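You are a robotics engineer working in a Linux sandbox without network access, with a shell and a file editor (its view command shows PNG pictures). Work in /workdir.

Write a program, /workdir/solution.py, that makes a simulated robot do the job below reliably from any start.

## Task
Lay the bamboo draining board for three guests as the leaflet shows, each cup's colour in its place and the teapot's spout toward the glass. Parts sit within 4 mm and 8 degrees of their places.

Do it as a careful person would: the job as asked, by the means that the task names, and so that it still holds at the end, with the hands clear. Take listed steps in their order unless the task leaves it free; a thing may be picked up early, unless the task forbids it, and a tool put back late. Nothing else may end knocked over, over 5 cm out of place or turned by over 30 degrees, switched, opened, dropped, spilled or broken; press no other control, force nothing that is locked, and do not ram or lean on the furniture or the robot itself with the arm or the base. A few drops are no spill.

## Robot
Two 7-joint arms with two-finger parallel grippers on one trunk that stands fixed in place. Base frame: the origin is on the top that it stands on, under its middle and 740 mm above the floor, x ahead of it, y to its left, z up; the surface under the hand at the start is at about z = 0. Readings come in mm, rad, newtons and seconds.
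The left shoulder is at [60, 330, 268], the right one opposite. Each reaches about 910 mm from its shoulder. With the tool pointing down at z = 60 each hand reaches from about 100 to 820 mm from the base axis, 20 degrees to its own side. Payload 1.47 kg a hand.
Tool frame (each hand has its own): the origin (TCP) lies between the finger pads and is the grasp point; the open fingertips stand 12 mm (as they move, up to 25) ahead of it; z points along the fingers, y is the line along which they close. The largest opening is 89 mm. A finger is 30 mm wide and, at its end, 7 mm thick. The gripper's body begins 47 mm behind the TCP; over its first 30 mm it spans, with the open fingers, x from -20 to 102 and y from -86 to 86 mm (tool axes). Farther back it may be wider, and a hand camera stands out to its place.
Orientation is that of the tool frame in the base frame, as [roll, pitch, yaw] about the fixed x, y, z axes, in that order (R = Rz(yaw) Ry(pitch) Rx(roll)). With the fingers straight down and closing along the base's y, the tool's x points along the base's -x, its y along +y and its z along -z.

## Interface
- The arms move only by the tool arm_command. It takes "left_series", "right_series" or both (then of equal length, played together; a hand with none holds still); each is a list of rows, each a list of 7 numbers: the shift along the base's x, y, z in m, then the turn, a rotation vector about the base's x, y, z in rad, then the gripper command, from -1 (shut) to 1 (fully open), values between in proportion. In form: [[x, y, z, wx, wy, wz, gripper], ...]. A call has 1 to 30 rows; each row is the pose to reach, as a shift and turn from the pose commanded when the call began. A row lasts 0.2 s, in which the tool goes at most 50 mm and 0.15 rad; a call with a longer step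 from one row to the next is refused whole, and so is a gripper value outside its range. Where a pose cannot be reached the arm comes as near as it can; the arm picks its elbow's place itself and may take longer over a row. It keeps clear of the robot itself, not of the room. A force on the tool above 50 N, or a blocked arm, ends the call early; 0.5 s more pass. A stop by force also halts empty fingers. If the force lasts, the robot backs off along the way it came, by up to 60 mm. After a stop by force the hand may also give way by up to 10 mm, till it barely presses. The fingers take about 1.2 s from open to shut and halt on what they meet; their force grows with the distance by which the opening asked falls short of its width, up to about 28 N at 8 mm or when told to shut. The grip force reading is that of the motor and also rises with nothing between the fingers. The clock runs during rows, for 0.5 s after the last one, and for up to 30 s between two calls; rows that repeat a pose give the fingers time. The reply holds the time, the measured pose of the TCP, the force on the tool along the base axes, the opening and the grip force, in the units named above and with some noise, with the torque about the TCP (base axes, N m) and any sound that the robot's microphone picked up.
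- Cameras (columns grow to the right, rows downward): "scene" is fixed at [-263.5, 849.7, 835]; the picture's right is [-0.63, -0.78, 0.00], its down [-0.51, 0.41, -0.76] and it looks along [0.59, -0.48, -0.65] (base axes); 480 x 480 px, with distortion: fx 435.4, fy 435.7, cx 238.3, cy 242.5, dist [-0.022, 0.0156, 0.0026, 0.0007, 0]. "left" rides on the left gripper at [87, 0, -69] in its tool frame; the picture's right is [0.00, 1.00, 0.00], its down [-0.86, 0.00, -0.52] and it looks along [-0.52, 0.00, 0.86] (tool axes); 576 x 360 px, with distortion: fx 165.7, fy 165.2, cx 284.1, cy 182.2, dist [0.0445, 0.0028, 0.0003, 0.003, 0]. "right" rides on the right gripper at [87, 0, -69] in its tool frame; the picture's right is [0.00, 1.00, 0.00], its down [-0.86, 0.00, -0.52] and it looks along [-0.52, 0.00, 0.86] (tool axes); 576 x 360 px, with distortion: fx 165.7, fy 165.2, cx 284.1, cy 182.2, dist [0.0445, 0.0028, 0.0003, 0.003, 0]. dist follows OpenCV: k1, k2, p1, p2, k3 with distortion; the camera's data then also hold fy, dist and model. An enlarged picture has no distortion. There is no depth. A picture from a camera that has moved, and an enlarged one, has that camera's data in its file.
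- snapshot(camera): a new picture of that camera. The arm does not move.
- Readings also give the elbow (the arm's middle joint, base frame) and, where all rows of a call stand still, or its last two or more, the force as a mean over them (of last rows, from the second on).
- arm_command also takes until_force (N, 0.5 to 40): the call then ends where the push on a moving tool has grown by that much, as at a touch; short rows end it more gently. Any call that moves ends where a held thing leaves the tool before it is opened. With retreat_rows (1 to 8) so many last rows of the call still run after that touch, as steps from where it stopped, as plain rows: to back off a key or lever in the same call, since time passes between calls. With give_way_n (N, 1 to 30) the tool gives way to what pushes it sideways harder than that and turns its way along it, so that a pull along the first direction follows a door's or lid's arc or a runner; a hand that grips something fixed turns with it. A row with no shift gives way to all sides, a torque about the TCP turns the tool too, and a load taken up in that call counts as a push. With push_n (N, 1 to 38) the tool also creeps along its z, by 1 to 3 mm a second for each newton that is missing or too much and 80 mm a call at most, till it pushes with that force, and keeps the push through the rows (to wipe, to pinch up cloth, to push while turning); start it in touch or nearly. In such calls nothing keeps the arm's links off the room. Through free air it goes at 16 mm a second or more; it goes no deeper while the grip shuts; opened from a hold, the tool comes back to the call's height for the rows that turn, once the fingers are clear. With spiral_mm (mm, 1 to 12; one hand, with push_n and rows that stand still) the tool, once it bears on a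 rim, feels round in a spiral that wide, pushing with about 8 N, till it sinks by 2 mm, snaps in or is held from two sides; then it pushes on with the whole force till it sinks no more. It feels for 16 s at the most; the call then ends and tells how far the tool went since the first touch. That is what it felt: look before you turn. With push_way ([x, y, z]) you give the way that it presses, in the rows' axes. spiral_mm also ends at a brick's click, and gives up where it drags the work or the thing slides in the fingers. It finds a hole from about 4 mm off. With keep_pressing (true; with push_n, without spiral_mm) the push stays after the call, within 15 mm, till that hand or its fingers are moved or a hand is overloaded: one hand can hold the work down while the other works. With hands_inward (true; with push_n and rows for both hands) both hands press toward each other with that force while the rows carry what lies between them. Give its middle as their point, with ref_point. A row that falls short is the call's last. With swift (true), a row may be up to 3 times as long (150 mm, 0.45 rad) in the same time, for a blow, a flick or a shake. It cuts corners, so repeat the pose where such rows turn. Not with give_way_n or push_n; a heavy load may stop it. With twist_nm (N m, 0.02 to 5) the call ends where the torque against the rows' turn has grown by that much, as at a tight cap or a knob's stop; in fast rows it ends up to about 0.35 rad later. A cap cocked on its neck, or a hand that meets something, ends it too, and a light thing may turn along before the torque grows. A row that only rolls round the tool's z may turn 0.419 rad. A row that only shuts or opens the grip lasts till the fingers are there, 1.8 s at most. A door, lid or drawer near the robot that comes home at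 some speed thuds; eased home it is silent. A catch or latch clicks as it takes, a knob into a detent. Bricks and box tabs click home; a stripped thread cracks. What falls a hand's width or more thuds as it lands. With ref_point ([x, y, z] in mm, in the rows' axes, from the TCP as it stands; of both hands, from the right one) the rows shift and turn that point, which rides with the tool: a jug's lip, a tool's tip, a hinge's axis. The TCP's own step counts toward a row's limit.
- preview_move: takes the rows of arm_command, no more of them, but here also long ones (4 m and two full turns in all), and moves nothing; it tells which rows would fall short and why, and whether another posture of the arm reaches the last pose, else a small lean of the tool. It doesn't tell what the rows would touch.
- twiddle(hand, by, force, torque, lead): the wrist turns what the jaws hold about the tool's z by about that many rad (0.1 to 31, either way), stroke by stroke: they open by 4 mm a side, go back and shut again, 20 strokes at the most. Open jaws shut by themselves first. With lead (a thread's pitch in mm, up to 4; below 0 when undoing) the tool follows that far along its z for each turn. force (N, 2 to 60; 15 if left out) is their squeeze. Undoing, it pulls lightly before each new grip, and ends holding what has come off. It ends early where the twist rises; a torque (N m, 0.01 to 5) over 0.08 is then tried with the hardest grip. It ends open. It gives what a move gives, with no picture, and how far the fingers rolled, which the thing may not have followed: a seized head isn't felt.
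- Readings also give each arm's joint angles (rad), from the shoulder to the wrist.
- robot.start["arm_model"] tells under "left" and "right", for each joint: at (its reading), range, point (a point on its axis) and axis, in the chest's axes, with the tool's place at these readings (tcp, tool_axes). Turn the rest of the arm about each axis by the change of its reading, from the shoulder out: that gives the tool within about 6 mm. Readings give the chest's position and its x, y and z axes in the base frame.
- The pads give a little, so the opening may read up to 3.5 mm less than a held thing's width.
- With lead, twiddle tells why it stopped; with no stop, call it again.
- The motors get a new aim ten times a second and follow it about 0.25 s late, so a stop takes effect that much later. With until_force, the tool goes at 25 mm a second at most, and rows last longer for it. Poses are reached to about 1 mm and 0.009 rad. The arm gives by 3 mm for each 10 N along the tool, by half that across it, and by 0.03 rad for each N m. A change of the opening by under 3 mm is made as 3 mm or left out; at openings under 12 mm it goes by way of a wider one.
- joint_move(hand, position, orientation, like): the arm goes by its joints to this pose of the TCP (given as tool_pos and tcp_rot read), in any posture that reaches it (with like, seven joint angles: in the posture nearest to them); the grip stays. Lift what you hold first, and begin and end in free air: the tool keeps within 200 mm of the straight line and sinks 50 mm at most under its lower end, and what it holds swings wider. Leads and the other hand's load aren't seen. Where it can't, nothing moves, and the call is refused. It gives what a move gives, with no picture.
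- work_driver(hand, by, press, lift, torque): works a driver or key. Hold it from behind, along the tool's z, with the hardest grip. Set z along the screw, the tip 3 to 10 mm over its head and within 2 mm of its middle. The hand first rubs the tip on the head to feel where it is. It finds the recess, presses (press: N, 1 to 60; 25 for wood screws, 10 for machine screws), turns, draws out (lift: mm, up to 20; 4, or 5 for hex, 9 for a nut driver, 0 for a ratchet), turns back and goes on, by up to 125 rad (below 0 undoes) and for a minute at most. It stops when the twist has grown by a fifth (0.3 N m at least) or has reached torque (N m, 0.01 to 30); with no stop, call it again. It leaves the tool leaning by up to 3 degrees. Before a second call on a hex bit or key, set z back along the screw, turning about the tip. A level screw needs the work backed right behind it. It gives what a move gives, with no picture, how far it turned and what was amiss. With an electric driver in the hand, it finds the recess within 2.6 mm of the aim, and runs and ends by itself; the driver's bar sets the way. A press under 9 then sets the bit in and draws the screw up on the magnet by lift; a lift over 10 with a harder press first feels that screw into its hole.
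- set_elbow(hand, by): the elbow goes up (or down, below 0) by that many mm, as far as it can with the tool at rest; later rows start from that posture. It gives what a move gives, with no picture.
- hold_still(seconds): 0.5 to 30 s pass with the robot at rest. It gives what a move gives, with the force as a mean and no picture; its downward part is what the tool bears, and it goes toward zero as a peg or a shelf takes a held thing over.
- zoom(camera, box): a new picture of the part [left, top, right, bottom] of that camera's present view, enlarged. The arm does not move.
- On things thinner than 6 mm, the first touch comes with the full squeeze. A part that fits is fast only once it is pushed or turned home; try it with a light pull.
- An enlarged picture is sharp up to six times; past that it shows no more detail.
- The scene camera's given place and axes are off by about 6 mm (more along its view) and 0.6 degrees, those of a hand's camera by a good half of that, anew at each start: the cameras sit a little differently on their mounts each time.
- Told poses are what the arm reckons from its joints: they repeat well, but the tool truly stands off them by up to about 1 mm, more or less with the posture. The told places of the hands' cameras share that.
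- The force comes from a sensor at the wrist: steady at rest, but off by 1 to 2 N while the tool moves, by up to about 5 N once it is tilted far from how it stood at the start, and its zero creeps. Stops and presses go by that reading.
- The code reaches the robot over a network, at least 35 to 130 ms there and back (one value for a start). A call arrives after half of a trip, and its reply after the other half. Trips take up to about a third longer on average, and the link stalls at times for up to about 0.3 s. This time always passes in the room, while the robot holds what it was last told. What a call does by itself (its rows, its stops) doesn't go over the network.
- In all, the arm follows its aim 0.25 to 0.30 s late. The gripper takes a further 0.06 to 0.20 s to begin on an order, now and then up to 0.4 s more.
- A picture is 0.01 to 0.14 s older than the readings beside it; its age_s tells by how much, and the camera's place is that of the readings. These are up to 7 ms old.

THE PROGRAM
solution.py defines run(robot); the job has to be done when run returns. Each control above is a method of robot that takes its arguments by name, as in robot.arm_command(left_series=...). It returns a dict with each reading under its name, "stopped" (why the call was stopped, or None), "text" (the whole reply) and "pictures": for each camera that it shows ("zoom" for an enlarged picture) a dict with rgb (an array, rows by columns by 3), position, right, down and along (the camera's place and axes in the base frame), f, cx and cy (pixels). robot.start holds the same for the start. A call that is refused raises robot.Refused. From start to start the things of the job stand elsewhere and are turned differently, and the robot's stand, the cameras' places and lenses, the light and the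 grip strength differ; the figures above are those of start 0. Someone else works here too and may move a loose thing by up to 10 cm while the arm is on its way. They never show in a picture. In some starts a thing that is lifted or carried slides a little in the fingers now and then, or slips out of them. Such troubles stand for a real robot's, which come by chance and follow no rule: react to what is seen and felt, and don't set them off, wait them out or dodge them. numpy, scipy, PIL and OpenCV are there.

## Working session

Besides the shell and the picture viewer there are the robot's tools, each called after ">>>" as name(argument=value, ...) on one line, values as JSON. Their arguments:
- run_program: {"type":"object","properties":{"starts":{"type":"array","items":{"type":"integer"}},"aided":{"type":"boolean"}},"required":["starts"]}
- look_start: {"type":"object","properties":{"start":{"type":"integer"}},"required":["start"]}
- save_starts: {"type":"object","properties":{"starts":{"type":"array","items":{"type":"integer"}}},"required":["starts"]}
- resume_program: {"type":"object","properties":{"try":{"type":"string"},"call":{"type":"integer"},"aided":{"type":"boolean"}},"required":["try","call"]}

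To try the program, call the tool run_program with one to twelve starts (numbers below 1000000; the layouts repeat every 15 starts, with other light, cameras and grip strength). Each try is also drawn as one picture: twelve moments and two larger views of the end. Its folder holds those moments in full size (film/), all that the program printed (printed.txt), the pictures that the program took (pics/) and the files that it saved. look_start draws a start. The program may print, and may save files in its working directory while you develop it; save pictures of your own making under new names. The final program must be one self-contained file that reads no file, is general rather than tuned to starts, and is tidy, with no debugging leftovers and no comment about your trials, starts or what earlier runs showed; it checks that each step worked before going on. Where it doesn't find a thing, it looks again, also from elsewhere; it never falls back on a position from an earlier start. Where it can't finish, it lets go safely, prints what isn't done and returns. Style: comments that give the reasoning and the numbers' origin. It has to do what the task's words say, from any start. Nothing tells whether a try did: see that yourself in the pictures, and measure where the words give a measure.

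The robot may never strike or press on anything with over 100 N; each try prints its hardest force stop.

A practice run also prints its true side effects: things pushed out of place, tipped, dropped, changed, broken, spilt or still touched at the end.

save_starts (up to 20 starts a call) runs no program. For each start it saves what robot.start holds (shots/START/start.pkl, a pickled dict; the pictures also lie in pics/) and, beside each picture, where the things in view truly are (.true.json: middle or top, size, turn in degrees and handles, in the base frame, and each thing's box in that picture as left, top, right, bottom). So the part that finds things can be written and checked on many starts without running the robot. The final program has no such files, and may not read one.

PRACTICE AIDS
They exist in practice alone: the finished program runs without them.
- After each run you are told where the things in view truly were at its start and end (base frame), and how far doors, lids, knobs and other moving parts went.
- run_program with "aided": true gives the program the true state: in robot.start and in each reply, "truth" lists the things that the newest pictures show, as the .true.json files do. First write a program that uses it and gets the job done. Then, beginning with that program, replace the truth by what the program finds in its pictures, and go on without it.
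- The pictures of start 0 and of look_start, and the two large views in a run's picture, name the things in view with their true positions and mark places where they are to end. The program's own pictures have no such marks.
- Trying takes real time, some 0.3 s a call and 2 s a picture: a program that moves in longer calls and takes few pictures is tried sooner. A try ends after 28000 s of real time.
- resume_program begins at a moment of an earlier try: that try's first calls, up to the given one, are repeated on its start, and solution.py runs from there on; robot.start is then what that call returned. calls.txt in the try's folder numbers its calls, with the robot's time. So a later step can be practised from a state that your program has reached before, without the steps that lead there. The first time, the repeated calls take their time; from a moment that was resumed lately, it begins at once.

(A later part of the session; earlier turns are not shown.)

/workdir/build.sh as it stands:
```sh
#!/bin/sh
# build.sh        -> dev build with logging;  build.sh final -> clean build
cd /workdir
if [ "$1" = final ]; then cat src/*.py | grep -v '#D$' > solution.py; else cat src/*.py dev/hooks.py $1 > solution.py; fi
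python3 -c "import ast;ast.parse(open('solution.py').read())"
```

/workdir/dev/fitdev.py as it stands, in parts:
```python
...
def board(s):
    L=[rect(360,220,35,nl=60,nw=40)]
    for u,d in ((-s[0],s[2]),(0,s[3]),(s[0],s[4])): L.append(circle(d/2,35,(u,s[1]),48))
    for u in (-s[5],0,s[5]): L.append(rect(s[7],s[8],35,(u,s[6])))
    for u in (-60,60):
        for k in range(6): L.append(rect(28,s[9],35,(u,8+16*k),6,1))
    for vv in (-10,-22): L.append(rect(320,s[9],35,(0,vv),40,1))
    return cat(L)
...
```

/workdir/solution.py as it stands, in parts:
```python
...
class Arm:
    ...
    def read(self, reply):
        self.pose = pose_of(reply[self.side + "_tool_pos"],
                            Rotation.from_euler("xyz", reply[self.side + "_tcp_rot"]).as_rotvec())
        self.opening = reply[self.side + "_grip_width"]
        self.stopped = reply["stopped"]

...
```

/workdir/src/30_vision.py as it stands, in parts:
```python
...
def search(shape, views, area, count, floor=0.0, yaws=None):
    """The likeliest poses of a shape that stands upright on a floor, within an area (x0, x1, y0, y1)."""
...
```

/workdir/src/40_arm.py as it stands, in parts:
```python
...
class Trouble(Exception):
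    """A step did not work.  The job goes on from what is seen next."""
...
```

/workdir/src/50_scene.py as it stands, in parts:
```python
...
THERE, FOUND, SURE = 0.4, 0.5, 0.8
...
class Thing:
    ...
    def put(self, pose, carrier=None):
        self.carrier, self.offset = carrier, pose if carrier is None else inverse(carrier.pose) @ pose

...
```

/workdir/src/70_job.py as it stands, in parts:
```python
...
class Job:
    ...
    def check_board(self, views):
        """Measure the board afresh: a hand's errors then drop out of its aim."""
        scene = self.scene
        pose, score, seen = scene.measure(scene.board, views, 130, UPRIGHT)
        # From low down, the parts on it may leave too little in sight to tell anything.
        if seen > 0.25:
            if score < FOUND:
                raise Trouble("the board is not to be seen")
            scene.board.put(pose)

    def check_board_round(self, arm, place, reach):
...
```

```bash
cd /workdir && cat runs/02[3-9]_*/log.txt runs/03[0-7]_*/log.txt | grep -E "measure [0-9]+ board" | python3 -c "
import sys,re,numpy as np
R=np.array([[*eval(m[1]),float(m[2]),float(m[3]),float(m[4])] for l in sys.stdin for m in [re.search(r'moved (\[.*?\]) tilt \S+ yaw (\S+) sup (\S+) seen (\S+)',l)] if m])
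for a,b in ((0,.05),(.05,.1),(.1,.15),(.15,.2),(.2,.255),(.255,.35),(.35,9)):
    r=R[(R[:,5]>=a)&(R[:,5]<b)]; 
    if not len(r): continue
    g=r[r[:,4]>.8]; d=np.hypot(g[:,0],g[:,1])
    print(a,b,len(r),'sup',np.percentile(r[:,4],(0,5,50)).round(2),'sure',len(g),'xy',np.percentile(d,(50,90,99,100)).round(1),'z',np.percentile(abs(g[:,2]),(50,90,99,100)).round(1),'yaw',np.percentile(abs(g[:,3]),(50,90,100)).round(2))
"
```

```text
0 0.05 22 sup [0.   0.   0.95] sure 18 xy [0.9 1.6 2.4 2.5] z [0.  0.1 0.3 0.4] yaw [0.07 0.24 0.33]
0.05 0.1 200 sup [0.5  0.85 0.97] sure 195 xy [0.6 2.  2.8 4.1] z [0.2 0.7 1.3 1.9] yaw [0.06 0.16 0.72]
0.1 0.15 354 sup [0.77 0.9  0.97] sure 352 xy [0.8 1.9 3.6 4.1] z [0.1 0.6 2.  2.4] yaw [0.07 0.18 0.76]
0.15 0.2 283 sup [0.62 0.9  0.96] sure 279 xy [0.6 1.7 2.7 3. ] z [0.1 0.5 1.2 2.4] yaw [0.06 0.15 0.6 ]
0.2 0.255 134 sup [0.83 0.87 0.95] sure 134 xy [0.5 1.8 2.8 2.8] z [0.  0.3 1.  1.2] yaw [0.06 0.16 0.54]
0.255 0.35 343 sup [0.83 0.92 0.96] sure 343 xy [0.3 1.7 3.  3.7] z [0.1 0.3 0.7 1.3] yaw [0.02 0.1  0.53]
0.35 9 650 sup [0.87 0.92 0.95] sure 650 xy [0.3 1.4 2.6 2.9] z [0.  0.4 0.7 1. ] yaw [0.02 0.11 0.75]
```

```bash
cd /workdir && python3 - <<'EOF'
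import sys; sys.path.insert(0,'dev'); from ed import sub
sub('70_job.py', [
('''        # From low down, the parts on it may leave too little in sight to tell anything.
        if seen > 0.25:
            if score < FOUND:
                raise Trouble("the board is not to be seen")
            scene.board.put(pose)
''','''        if seen > 0.25 and score < FOUND:
            raise Trouble("the board is not to be seen")
        # From low down, the parts on it leave little in sight, and that counts only if it fits well.
        if seen > 0.25 or (seen > 0.05 and score > SURE):
            scene.board.put(pose)
''')])
EOF
./build.sh; for r in runs/02[3-9]_*/log.txt runs/03[0-7]_*/log.txt; do grep -E " plan | down " $r; done | awk '/ plan /{n=$2" "$3} / down /{gsub(/[][,]/,""); t[n]++; if ($5>3) m[n]++} END{for(k in t) print k, m[k]+0 "/" t[k]}' | sort | tr '\n' ';'
```

```text
blue aroma 0/20;blue cups' 4/36;blue tasting 0/23;glass plan 1/33;green aroma 0/22;green cups' 2/48;green tasting 0/24;leaf jar 0/34;lid plan 0/40;pot rest 0/32;sieve plan 0/50;teapot plan 0/40;white aroma 0/20;white cups' 1/31;white tasting 0/24;
```

>>> run_program(starts=[241,242,243,245,247,248,249,254])

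```text
start 241: the program ran to its end; ended at 784 s after 683 calls; force stops 0; side effects: none; picture: runs/038_start241/film.png
truly, at the start (base frame, mm): bamboo draining board middle [320.0, 60.0, 18.0], turned -90.0 degrees; oblong coaster middle [117.0, 9.0, 9.0], turned 73.0 degrees; green aroma cup middle [471.0, -262.0, 25.0], turned 25.0 degrees; green tasting cup middle [466.0, -190.0, 16.0], turned 1.0 degrees; oblong coaster middle [460.0, 295.0, 9.0], turned -174.0 degrees; white aroma cup middle [112.0, -123.0, 25.0], turned 53.0 degrees; white tasting cup middle [359.0, -417.0, 16.0], turned -54.0 degrees; oblong coaster middle [153.0, 167.0, 9.0], turned -94.0 degrees; blue aroma cup middle [535.0, -233.0, 25.0], turned -10.0 degrees; blue tasting cup middle [382.0, -257.0, 16.0], turned 94.0 degrees; stone pot rest middle [629.0, 405.0, 9.0], turned -143.0 degrees; small clay teapot middle [480.0, 579.0, 25.0], turned 22.0 degrees; small clay lid middle [519.0, 403.0, 15.0], turned -159.0 degrees; glass sharing cup middle [253.0, -264.0, 33.0], turned -45.0 degrees; steel leaf sieve middle [555.0, -331.0, 13.0], turned -170.0 degrees; black leaf jar middle [480.0, -100.0, 37.0], turned 171.0 degrees
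truly, at the end (base frame, mm): bamboo draining board middle [320.0, 60.0, 18.0], turned -90.0 degrees; oblong coaster middle [254.0, -54.0, 38.0], turned 90.0 degrees; green aroma cup middle [254.0, 201.0, 66.0], turned 55.0 degrees; green tasting cup middle [254.0, 148.0, 57.0], turned 60.0 degrees; oblong coaster middle [255.0, 174.0, 38.0], turned 90.0 degrees; white aroma cup middle [254.0, 86.0, 66.0], turned 57.0 degrees; white tasting cup middle [255.0, 34.0, 57.0], turned 36.0 degrees; oblong coaster middle [255.0, 61.0, 38.0], turned -90.0 degrees; blue aroma cup middle [254.0, -28.0, 66.0], turned 35.0 degrees; blue tasting cup middle [255.0, -81.0, 57.0], turned 79.0 degrees; stone pot rest middle [369.0, 60.0, 38.0], turned 123.0 degrees; small clay teapot middle [369.0, 62.0, 67.0], turned -89.0 degrees; small clay lid middle [369.0, 60.0, 100.0], turned 142.0 degrees; glass sharing cup middle [368.0, -58.0, 62.0], turned -90.0 degrees; steel leaf sieve middle [368.0, -58.0, 92.0], turned -121.0 degrees; black leaf jar middle [368.0, 178.0, 66.0], turned 172.0 degrees
The board is laid.

start 242: the program ran to its end; ended at 871 s after 789 calls; force stops 0; side effects: none; picture: runs/038_start242/film.png
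truly, at the start (base frame, mm): bamboo draining board middle [320.0, -240.0, 18.0], turned -90.0 degrees; oblong coaster middle [99.0, -95.0, 9.0], turned -33.0 degrees; green aroma cup middle [126.0, -575.0, 25.0], turned 70.0 degrees; green tasting cup middle [292.0, -540.0, 16.0], turned 109.0 degrees; oblong coaster middle [478.0, -110.0, 9.0], turned 102.0 degrees; white aroma cup middle [479.0, -336.0, 25.0], turned 3.0 degrees; white tasting cup middle [159.0, -497.0, 16.0], turned -11.0 degrees; oblong coaster middle [361.0, 44.0, 9.0], turned 5.0 degrees; blue aroma cup middle [308.0, -473.0, 25.0], turned 104.0 degrees; blue tasting cup middle [559.0, -599.0, 16.0], turned -178.0 degrees; small clay teapot middle [427.0, 159.0, 25.0], turned 132.0 degrees; small clay lid middle [479.0, -9.0, 15.0], turned -156.0 degrees; glass sharing cup middle [205.0, -671.0, 33.0], turned 107.0 degrees; steel leaf sieve middle [366.0, -722.0, 13.0], turned 163.0 degrees; black leaf jar middle [441.0, -486.0, 37.0], turned 12.0 degrees; leaflet middle [632.0, -216.0, 133.0], turned -88.0 degrees
truly, at the end (base frame, mm): bamboo draining board middle [320.0, -240.0, 18.0], turned -90.0 degrees; oblong coaster middle [254.0, -240.0, 38.0], turned -90.0 degrees; green aroma cup middle [254.0, -101.0, 66.0], turned -177.0 degrees; green tasting cup middle [255.0, -152.0, 57.0], turned -131.0 degrees; oblong coaster middle [254.0, -353.0, 38.0], turned -90.0 degrees; white aroma cup middle [255.0, -214.0, 66.0], turned 33.0 degrees; white tasting cup middle [254.0, -267.0, 57.0], turned 108.0 degrees; oblong coaster middle [254.0, -126.0, 38.0], turned -90.0 degrees; blue aroma cup middle [255.0, -328.0, 66.0], turned 165.0 degrees; blue tasting cup middle [254.0,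 -380.0, 57.0], turned 153.0 degrees; stone pot rest middle [369.0, -239.0, 38.0], turned 92.0 degrees; small clay teapot middle [368.0, -239.0, 67.0], turned -90.0 degrees; small clay lid middle [369.0, -240.0, 100.0], turned -171.0 degrees; glass sharing cup middle [368.0, -358.0, 62.0], turned 167.0 degrees; steel leaf sieve middle [367.0, -359.0, 92.0], turned -152.0 degrees; black leaf jar middle [368.0, -122.0, 66.0], turned 59.0 degrees
the leaf jar is not where it was
the blue cups' coaster has slipped
the green aroma cup has slid in the fingers
The board is laid.

start 243: the program ran to its end; ended at 947 s after 802 calls; force stops 0; side effects: none; picture: runs/038_start243/film.png
truly, at the start (base frame, mm): bamboo draining board middle [318.0, 170.0, 18.0], turned -92.0 degrees; oblong coaster middle [498.0, 347.0, 9.0], turned 83.0 degrees; green aroma cup middle [496.0, 63.0, 25.0], turned -171.0 degrees; green tasting cup middle [439.0, -182.0, 16.0], turned -72.0 degrees; oblong coaster middle [289.0, 463.0, 9.0], turned -79.0 degrees; white aroma cup middle [469.0, 183.0, 25.0], turned -16.0 degrees; white tasting cup middle [485.0, -322.0, 16.0], turned 175.0 degrees; oblong coaster middle [394.0, 432.0, 9.0], turned -98.0 degrees; blue aroma cup middle [133.0, 88.0, 25.0], turned -32.0 degrees; blue tasting cup middle [357.0, -192.0, 16.0], turned -30.0 degrees; small clay teapot middle [301.0, 606.0, 25.0], turned 127.0 degrees; small clay lid middle [442.0, 567.0, 15.0], turned -145.0 degrees; glass sharing cup middle [99.0, -21.0, 33.0], turned -99.0 degrees; steel leaf sieve middle [555.0, -173.0, 13.0], turned -114.0 degrees; black leaf jar middle [382.0, -84.0, 37.0], turned -77.0 degrees; leaflet middle [644.0, 160.0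, 133.0], turned -90.0 degrees
truly, at the end (base frame, mm): bamboo draining board middle [318.0, 170.0, 18.0], turned -92.0 degrees; oblong coaster middle [249.0, 59.0, 38.0], turned 88.0 degrees; green aroma cup middle [257.0, 312.0, 66.0], turned 130.0 degrees; green tasting cup middle [256.0, 259.0, 57.0], turned 20.0 degrees; oblong coaster middle [253.0, 173.0, 38.0], turned 88.0 degrees; white aroma cup middle [254.0, 199.0, 66.0], turned 42.0 degrees; white tasting cup middle [253.0, 146.0, 57.0], turned -121.0 degrees; oblong coaster middle [256.0, 285.0, 38.0], turned 88.0 degrees; blue aroma cup middle [250.0, 84.0, 66.0], turned -3.0 degrees; blue tasting cup middle [248.0, 33.0, 57.0], turned -2.0 degrees; stone pot rest middle [367.0, 169.0, 38.0], turned -145.0 degrees; small clay teapot middle [367.0, 169.0, 67.0], turned -91.0 degrees; small clay lid middle [367.0, 168.0, 100.0], turned 155.0 degrees; glass sharing cup middle [363.0, 51.0, 62.0], turned -42.0 degrees; steel leaf sieve middle [363.0, 52.0, 92.0], turned -71.0 degrees; black leaf jar middle [370.0, 287.0, 66.0], turned -34.0 degrees
the white tasting cup has slipped
The board is laid.

start 245: the program ran to its end; ended at 957 s after 728 calls; force stops 0; side effects: none; picture: runs/038_start245/film.png
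truly, at the start (base frame, mm): bamboo draining board middle [288.0, -120.0, 18.0], turned -92.0 degrees; oblong coaster middle [287.0, 181.0, 9.0], turned -84.0 degrees; green aroma cup middle [222.0, -512.0, 25.0], turned -80.0 degrees; green tasting cup middle [470.0, -329.0, 16.0], turned -157.0 degrees; oblong coaster middle [429.0, 244.0, 9.0], turned -24.0 degrees; white aroma cup middle [495.0, -31.0, 25.0], turned 65.0 degrees; white tasting cup middle [276.0, -434.0, 16.0], turned -9.0 degrees; oblong coaster middle [391.0, 142.0, 9.0], turned -166.0 degrees; blue aroma cup middle [580.0, -402.0, 25.0], turned 106.0 degrees; blue tasting cup middle [435.0, -464.0, 16.0], turned 15.0 degrees; stone pot rest middle [383.0, 398.0, 9.0], turned 152.0 degrees; small clay teapot middle [107.0, 120.0, 25.0], turned -92.0 degrees; small clay lid middle [537.0, 361.0, 15.0], turned -7.0 degrees; glass sharing cup middle [335.0, -613.0, 33.0], turned 2.0 degrees; steel leaf sieve middle [595.0, -507.0, 13.0], turned 89.0 degrees; black leaf jar middle [454.0, -224.0, 37.0], turned 153.0 degrees
truly, at the end (base frame, mm): bamboo draining board middle [288.0, -120.0, 18.0], turned -92.0 degrees; oblong coaster middle [222.0, -118.0, 38.0], turned -92.0 degrees; green aroma cup middle [226.0, 22.0, 66.0], turned 19.0 degrees; green tasting cup middle [225.0, -31.0, 57.0], turned -99.0 degrees; oblong coaster middle [225.0, -5.0, 38.0], turned -92.0 degrees; white aroma cup middle [223.0, -92.0, 66.0], turned 78.0 degrees; white tasting cup middle [221.0, -145.0, 57.0], turned 78.0 degrees; oblong coaster middle [218.0, -232.0, 38.0], turned -91.0 degrees; blue aroma cup middle [219.0, -206.0, 66.0], turned -135.0 degrees; blue tasting cup middle [218.0, -257.0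, 57.0], turned 88.0 degrees; stone pot rest middle [336.0, -121.0, 38.0], turned 81.0 degrees; small clay teapot middle [337.0, -120.0, 67.0], turned -91.0 degrees; small clay lid middle [336.0, -122.0, 100.0], turned -69.0 degrees; glass sharing cup middle [333.0, -239.0, 62.0], turned 60.0 degrees; steel leaf sieve middle [332.0, -239.0, 92.0], turned 118.0 degrees; black leaf jar middle [339.0, -3.0, 66.0], turned -180.0 degrees
the pot rest is not where it was
The board is laid.

start 247: the program ran to its end; ended at 811 s after 704 calls; force stops 0; side effects: none; picture: runs/038_start247/film.png
truly, at the start (base frame, mm): bamboo draining board middle [316.0, 276.0, 18.0], turned -90.0 degrees; oblong coaster middle [191.0, 553.0, 9.0], turned -152.0 degrees; green aroma cup middle [216.0, 55.0, 25.0], turned -41.0 degrees; green tasting cup middle [124.0, 81.0, 16.0], turned -159.0 degrees; oblong coaster middle [320.0, 543.0, 9.0], turned -86.0 degrees; white aroma cup middle [482.0, 59.0, 25.0], turned -45.0 degrees; white tasting cup middle [337.0, -109.0, 16.0], turned 42.0 degrees; oblong coaster middle [676.0, 559.0, 9.0], turned 90.0 degrees; blue aroma cup middle [463.0, -14.0, 25.0], turned -111.0 degrees; blue tasting cup middle [519.0, -147.0, 16.0], turned -67.0 degrees; stone pot rest middle [491.0, 425.0, 9.0], turned -79.0 degrees; small clay teapot middle [454.0, 649.0, 25.0], turned -113.0 degrees; small clay lid middle [120.0, 655.0, 15.0], turned -146.0 degrees; glass sharing cup middle [280.0, -273.0, 33.0], turned -43.0 degrees; steel leaf sieve middle [408.0, -215.0, 13.0], turned -22.0 degrees; black leaf jar middle [352.0, 1.0, 37.0], turned 119.0 degrees
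truly, at the end (base frame, mm): bamboo draining board middle [316.0, 276.0, 18.0], turned -90.0 degrees; oblong coaster middle [251.0, 389.0, 38.0], turned -90.0 degrees; green aroma cup middle [252.0, 416.0, 66.0], turned 79.0 degrees; green tasting cup middle [251.0, 362.0, 57.0], turned -84.0 degrees; oblong coaster middle [251.0, 275.0, 38.0], turned 90.0 degrees; white aroma cup middle [251.0, 301.0, 66.0], turned 15.0 degrees; white tasting cup middle [251.0, 249.0, 57.0], turned -77.0 degrees; oblong coaster middle [251.0, 162.0, 38.0], turned -90.0 degrees; blue aroma cup middle [251.0, 188.0, 66.0], turned -81.0 degrees; blue tasting cup middle [250.0, 136.0, 57.0], turned -6.0 degrees; stone pot rest middle [365.0, 276.0, 38.0], turned -139.0 degrees; small clay teapot middle [364.0, 277.0, 67.0], turned -90.0 degrees; small clay lid middle [365.0, 276.0, 100.0], turned 125.0 degrees; glass sharing cup middle [365.0, 158.0, 62.0], turned 3.0 degrees; steel leaf sieve middle [364.0, 157.0, 92.0], turned 9.0 degrees; black leaf jar middle [364.0, 393.0, 66.0], turned 179.0 degrees
The board is laid.

start 248: the program ran to its end; ended at 768 s after 701 calls; force stops 0; side effects: none; picture: runs/038_start248/film.png
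truly, at the start (base frame, mm): bamboo draining board middle [320.0, 60.0, 18.0], turned -90.0 degrees; oblong coaster middle [146.0, 506.0, 9.0], turned -79.0 degrees; green aroma cup middle [239.0, -278.0, 25.0], turned 160.0 degrees; green tasting cup middle [489.0, -30.0, 16.0], turned -81.0 degrees; oblong coaster middle [288.0, 331.0, 9.0], turned -73.0 degrees; white aroma cup middle [235.0, -183.0, 25.0], turned -69.0 degrees; white tasting cup middle [226.0, -346.0, 16.0], turned 86.0 degrees; oblong coaster middle [381.0, 324.0, 9.0], turned -97.0 degrees; blue tasting cup middle [430.0, -239.0, 16.0], turned -124.0 degrees; stone pot rest middle [116.0, 168.0, 9.0], turned -147.0 degrees; small clay teapot middle [507.0, 514.0, 25.0], turned -119.0 degrees; small clay lid middle [478.0, 331.0, 15.0], turned 121.0 degrees; glass sharing cup middle [529.0, -399.0, 33.0], turned -26.0 degrees; steel leaf sieve middle [371.0, -345.0, 13.0], turned -150.0 degrees; black leaf jar middle [475.0, -121.0, 37.0], turned -102.0 degrees; leaflet middle [644.0, 60.0, 133.0], turned -90.0 degrees
truly, at the end (base frame, mm): bamboo draining board middle [320.0, 60.0, 18.0], turned -90.0 degrees; oblong coaster middle [254.0, -54.0, 38.0], turned -90.0 degrees; green aroma cup middle [254.0, 198.0, 66.0], turned 130.0 degrees; green tasting cup middle [254.0, 147.0, 57.0], turned -51.0 degrees; oblong coaster middle [254.0, 60.0, 38.0], turned -90.0 degrees; white aroma cup middle [254.0, 86.0, 66.0], turned -38.0 degrees; white tasting cup middle [253.0, 34.0, 57.0], turned 160.0 degrees; oblong coaster middle [254.0, 173.0, 38.0], turned 90.0 degrees; blue aroma cup middle [254.0, -27.0, 66.0], turned -90.0 degrees; blue tasting cup middle [254.0, -81.0, 57.0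], turned -63.0 degrees; stone pot rest middle [368.0, 60.0, 38.0], turned -132.0 degrees; small clay teapot middle [367.0, 61.0, 67.0], turned -90.0 degrees; small clay lid middle [368.0, 60.0, 100.0], turned 77.0 degrees; glass sharing cup middle [368.0, -58.0, 62.0], turned 34.0 degrees; steel leaf sieve middle [368.0, -58.0, 92.0], turned -105.0 degrees; black leaf jar middle [368.0, 178.0, 66.0], turned -87.0 degrees
The board is laid.

start 249: the program ran to its end; ended at 782 s after 701 calls; force stops 0; side effects: none; picture: runs/038_start249/film.png
truly, at the start (base frame, mm): bamboo draining board middle [320.0, 160.0, 18.0], turned -90.0 degrees; oblong coaster middle [154.0, 467.0, 9.0], turned -94.0 degrees; green aroma cup middle [105.0, -13.0, 25.0], turned 22.0 degrees; green tasting cup middle [162.0, -116.0, 16.0], turned -67.0 degrees; oblong coaster middle [262.0, 580.0, 9.0], turned -89.0 degrees; white aroma cup middle [268.0, -59.0, 25.0], turned -18.0 degrees; white tasting cup middle [378.0, -132.0, 16.0], turned 13.0 degrees; oblong coaster middle [354.0, 463.0, 9.0], turned -100.0 degrees; blue aroma cup middle [231.0, -251.0, 25.0], turned -144.0 degrees; blue tasting cup middle [367.0, -374.0, 16.0], turned 110.0 degrees; stone pot rest middle [253.0, 398.0, 9.0], turned -180.0 degrees; small clay teapot middle [506.0, 581.0, 25.0], turned -87.0 degrees; small clay lid middle [524.0, 409.0, 15.0], turned 95.0 degrees; glass sharing cup middle [530.0, -144.0, 33.0], turned -176.0 degrees; steel leaf sieve middle [283.0, -155.0, 13.0], turned 87.0 degrees; black leaf jar middle [491.0, 116.0, 37.0], turned 99.0 degrees
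truly, at the end (base frame, mm): bamboo draining board middle [320.0, 160.0, 18.0], turned -90.0 degrees; oblong coaster middle [254.0, 47.0, 38.0], turned 90.0 degrees; green aroma cup middle [255.0, 299.0, 66.0], turned 7.0 degrees; green tasting cup middle [255.0, 247.0, 57.0], turned -22.0 degrees; oblong coaster middle [254.0, 274.0, 38.0], turned 90.0 degrees; white aroma cup middle [254.0, 186.0, 66.0], turned 27.0 degrees; white tasting cup middle [255.0, 133.0, 57.0], turned 58.0 degrees; oblong coaster middle [255.0, 160.0, 38.0], turned 90.0 degrees; blue aroma cup middle [253.0, 73.0, 66.0], turned 156.0 degrees; blue tasting cup middle [254.0, 21.0, 57.0], turned -160.0 degrees; stone pot rest middle [368.0, 160.0, 38.0], turned 90.0 degrees; small clay teapot middle [368.0, 162.0, 67.0], turned -90.0 degrees; small clay lid middle [368.0, 160.0, 100.0], turned 50.0 degrees; glass sharing cup middle [368.0, 42.0, 62.0], turned -177.0 degrees; steel leaf sieve middle [368.0, 42.0, 92.0], turned 102.0 degrees; black leaf jar middle [368.0, 278.0, 66.0], turned -119.0 degrees
the leaf jar is not where it was
The board is laid.

start 254: the program ran to its end; ended at 792 s after 690 calls; force stops 0; side effects: none; picture: runs/038_start254/film.png
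truly, at the start (base frame, mm): bamboo draining board middle [320.0, 160.0, 18.0], turned -90.0 degrees; oblong coaster middle [103.0, 132.0, 9.0], turned -121.0 degrees; green aroma cup middle [401.0, -217.0, 25.0], turned -175.0 degrees; green tasting cup middle [576.0, -292.0, 16.0], turned 120.0 degrees; oblong coaster middle [179.0, 453.0, 9.0], turned -61.0 degrees; white aroma cup middle [489.0, 72.0, 25.0], turned -9.0 degrees; white tasting cup middle [520.0, -112.0, 16.0], turned 90.0 degrees; oblong coaster middle [412.0, 599.0, 9.0], turned 75.0 degrees; blue aroma cup middle [361.0, -88.0, 25.0], turned -83.0 degrees; blue tasting cup middle [487.0, -322.0, 16.0], turned -78.0 degrees; stone pot rest middle [403.0, 412.0, 9.0], turned 48.0 degrees; small clay teapot middle [276.0, 639.0, 25.0], turned -95.0 degrees; small clay lid middle [517.0, 453.0, 15.0], turned 3.0 degrees; glass sharing cup middle [176.0, -285.0, 33.0], turned 103.0 degrees; steel leaf sieve middle [120.0, -30.0, 13.0], turned 97.0 degrees; black leaf jar middle [439.0, -101.0, 37.0], turned -108.0 degrees
truly, at the end (base frame, mm): bamboo draining board middle [320.0, 160.0, 18.0], turned -90.0 degrees; oblong coaster middle [254.0, 273.0, 38.0], turned -90.0 degrees; green aroma cup middle [254.0, 299.0, 66.0], turned 155.0 degrees; green tasting cup middle [255.0, 247.0, 57.0], turned -135.0 degrees; oblong coaster middle [254.0, 48.0, 38.0], turned 90.0 degrees; white aroma cup middle [254.0, 186.0, 66.0], turned 21.0 degrees; white tasting cup middle [254.0, 134.0, 57.0], turned 150.0 degrees; oblong coaster middle [254.0, 160.0, 38.0], turned -90.0 degrees; blue aroma cup middle [254.0, 74.0, 66.0], turned -68.0 degrees; blue tasting cup middle [254.0, 22.0, 57.0],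 turned -2.0 degrees; stone pot rest middle [368.0, 160.0, 38.0], turned 3.0 degrees; small clay teapot middle [368.0, 161.0, 67.0], turned -90.0 degrees; small clay lid middle [369.0, 160.0, 100.0], turned -41.0 degrees; glass sharing cup middle [368.0, 42.0, 62.0], turned 133.0 degrees; steel leaf sieve middle [367.0, 42.0, 92.0], turned 82.0 degrees; black leaf jar middle [368.0, 278.0, 66.0], turned -77.0 degrees
The board is laid.
```

```bash
cd /workdir && cp -r src bak/src_038 && ./build.sh final && wc -l solution.py && grep -n '.\{121,\}' solution.py | head; python3 dev/unused.py; grep -c "spiral\|FAULT\|STOPPED" runs/038_*/log.txt; python3 -c "import ast;ast.parse(open('solution.py').read())"
```

```text
2015 solution.py
['_', 'run', '__post_init__', '__init__']
undefined set()
runs/038_start241/log.txt:0
runs/038_start242/log.txt:1
runs/038_start243/log.txt:1
runs/038_start245/log.txt:0
runs/038_start247/log.txt:0
runs/038_start248/log.txt:0
runs/038_start249/log.txt:0
runs/038_start254/log.txt:0
```

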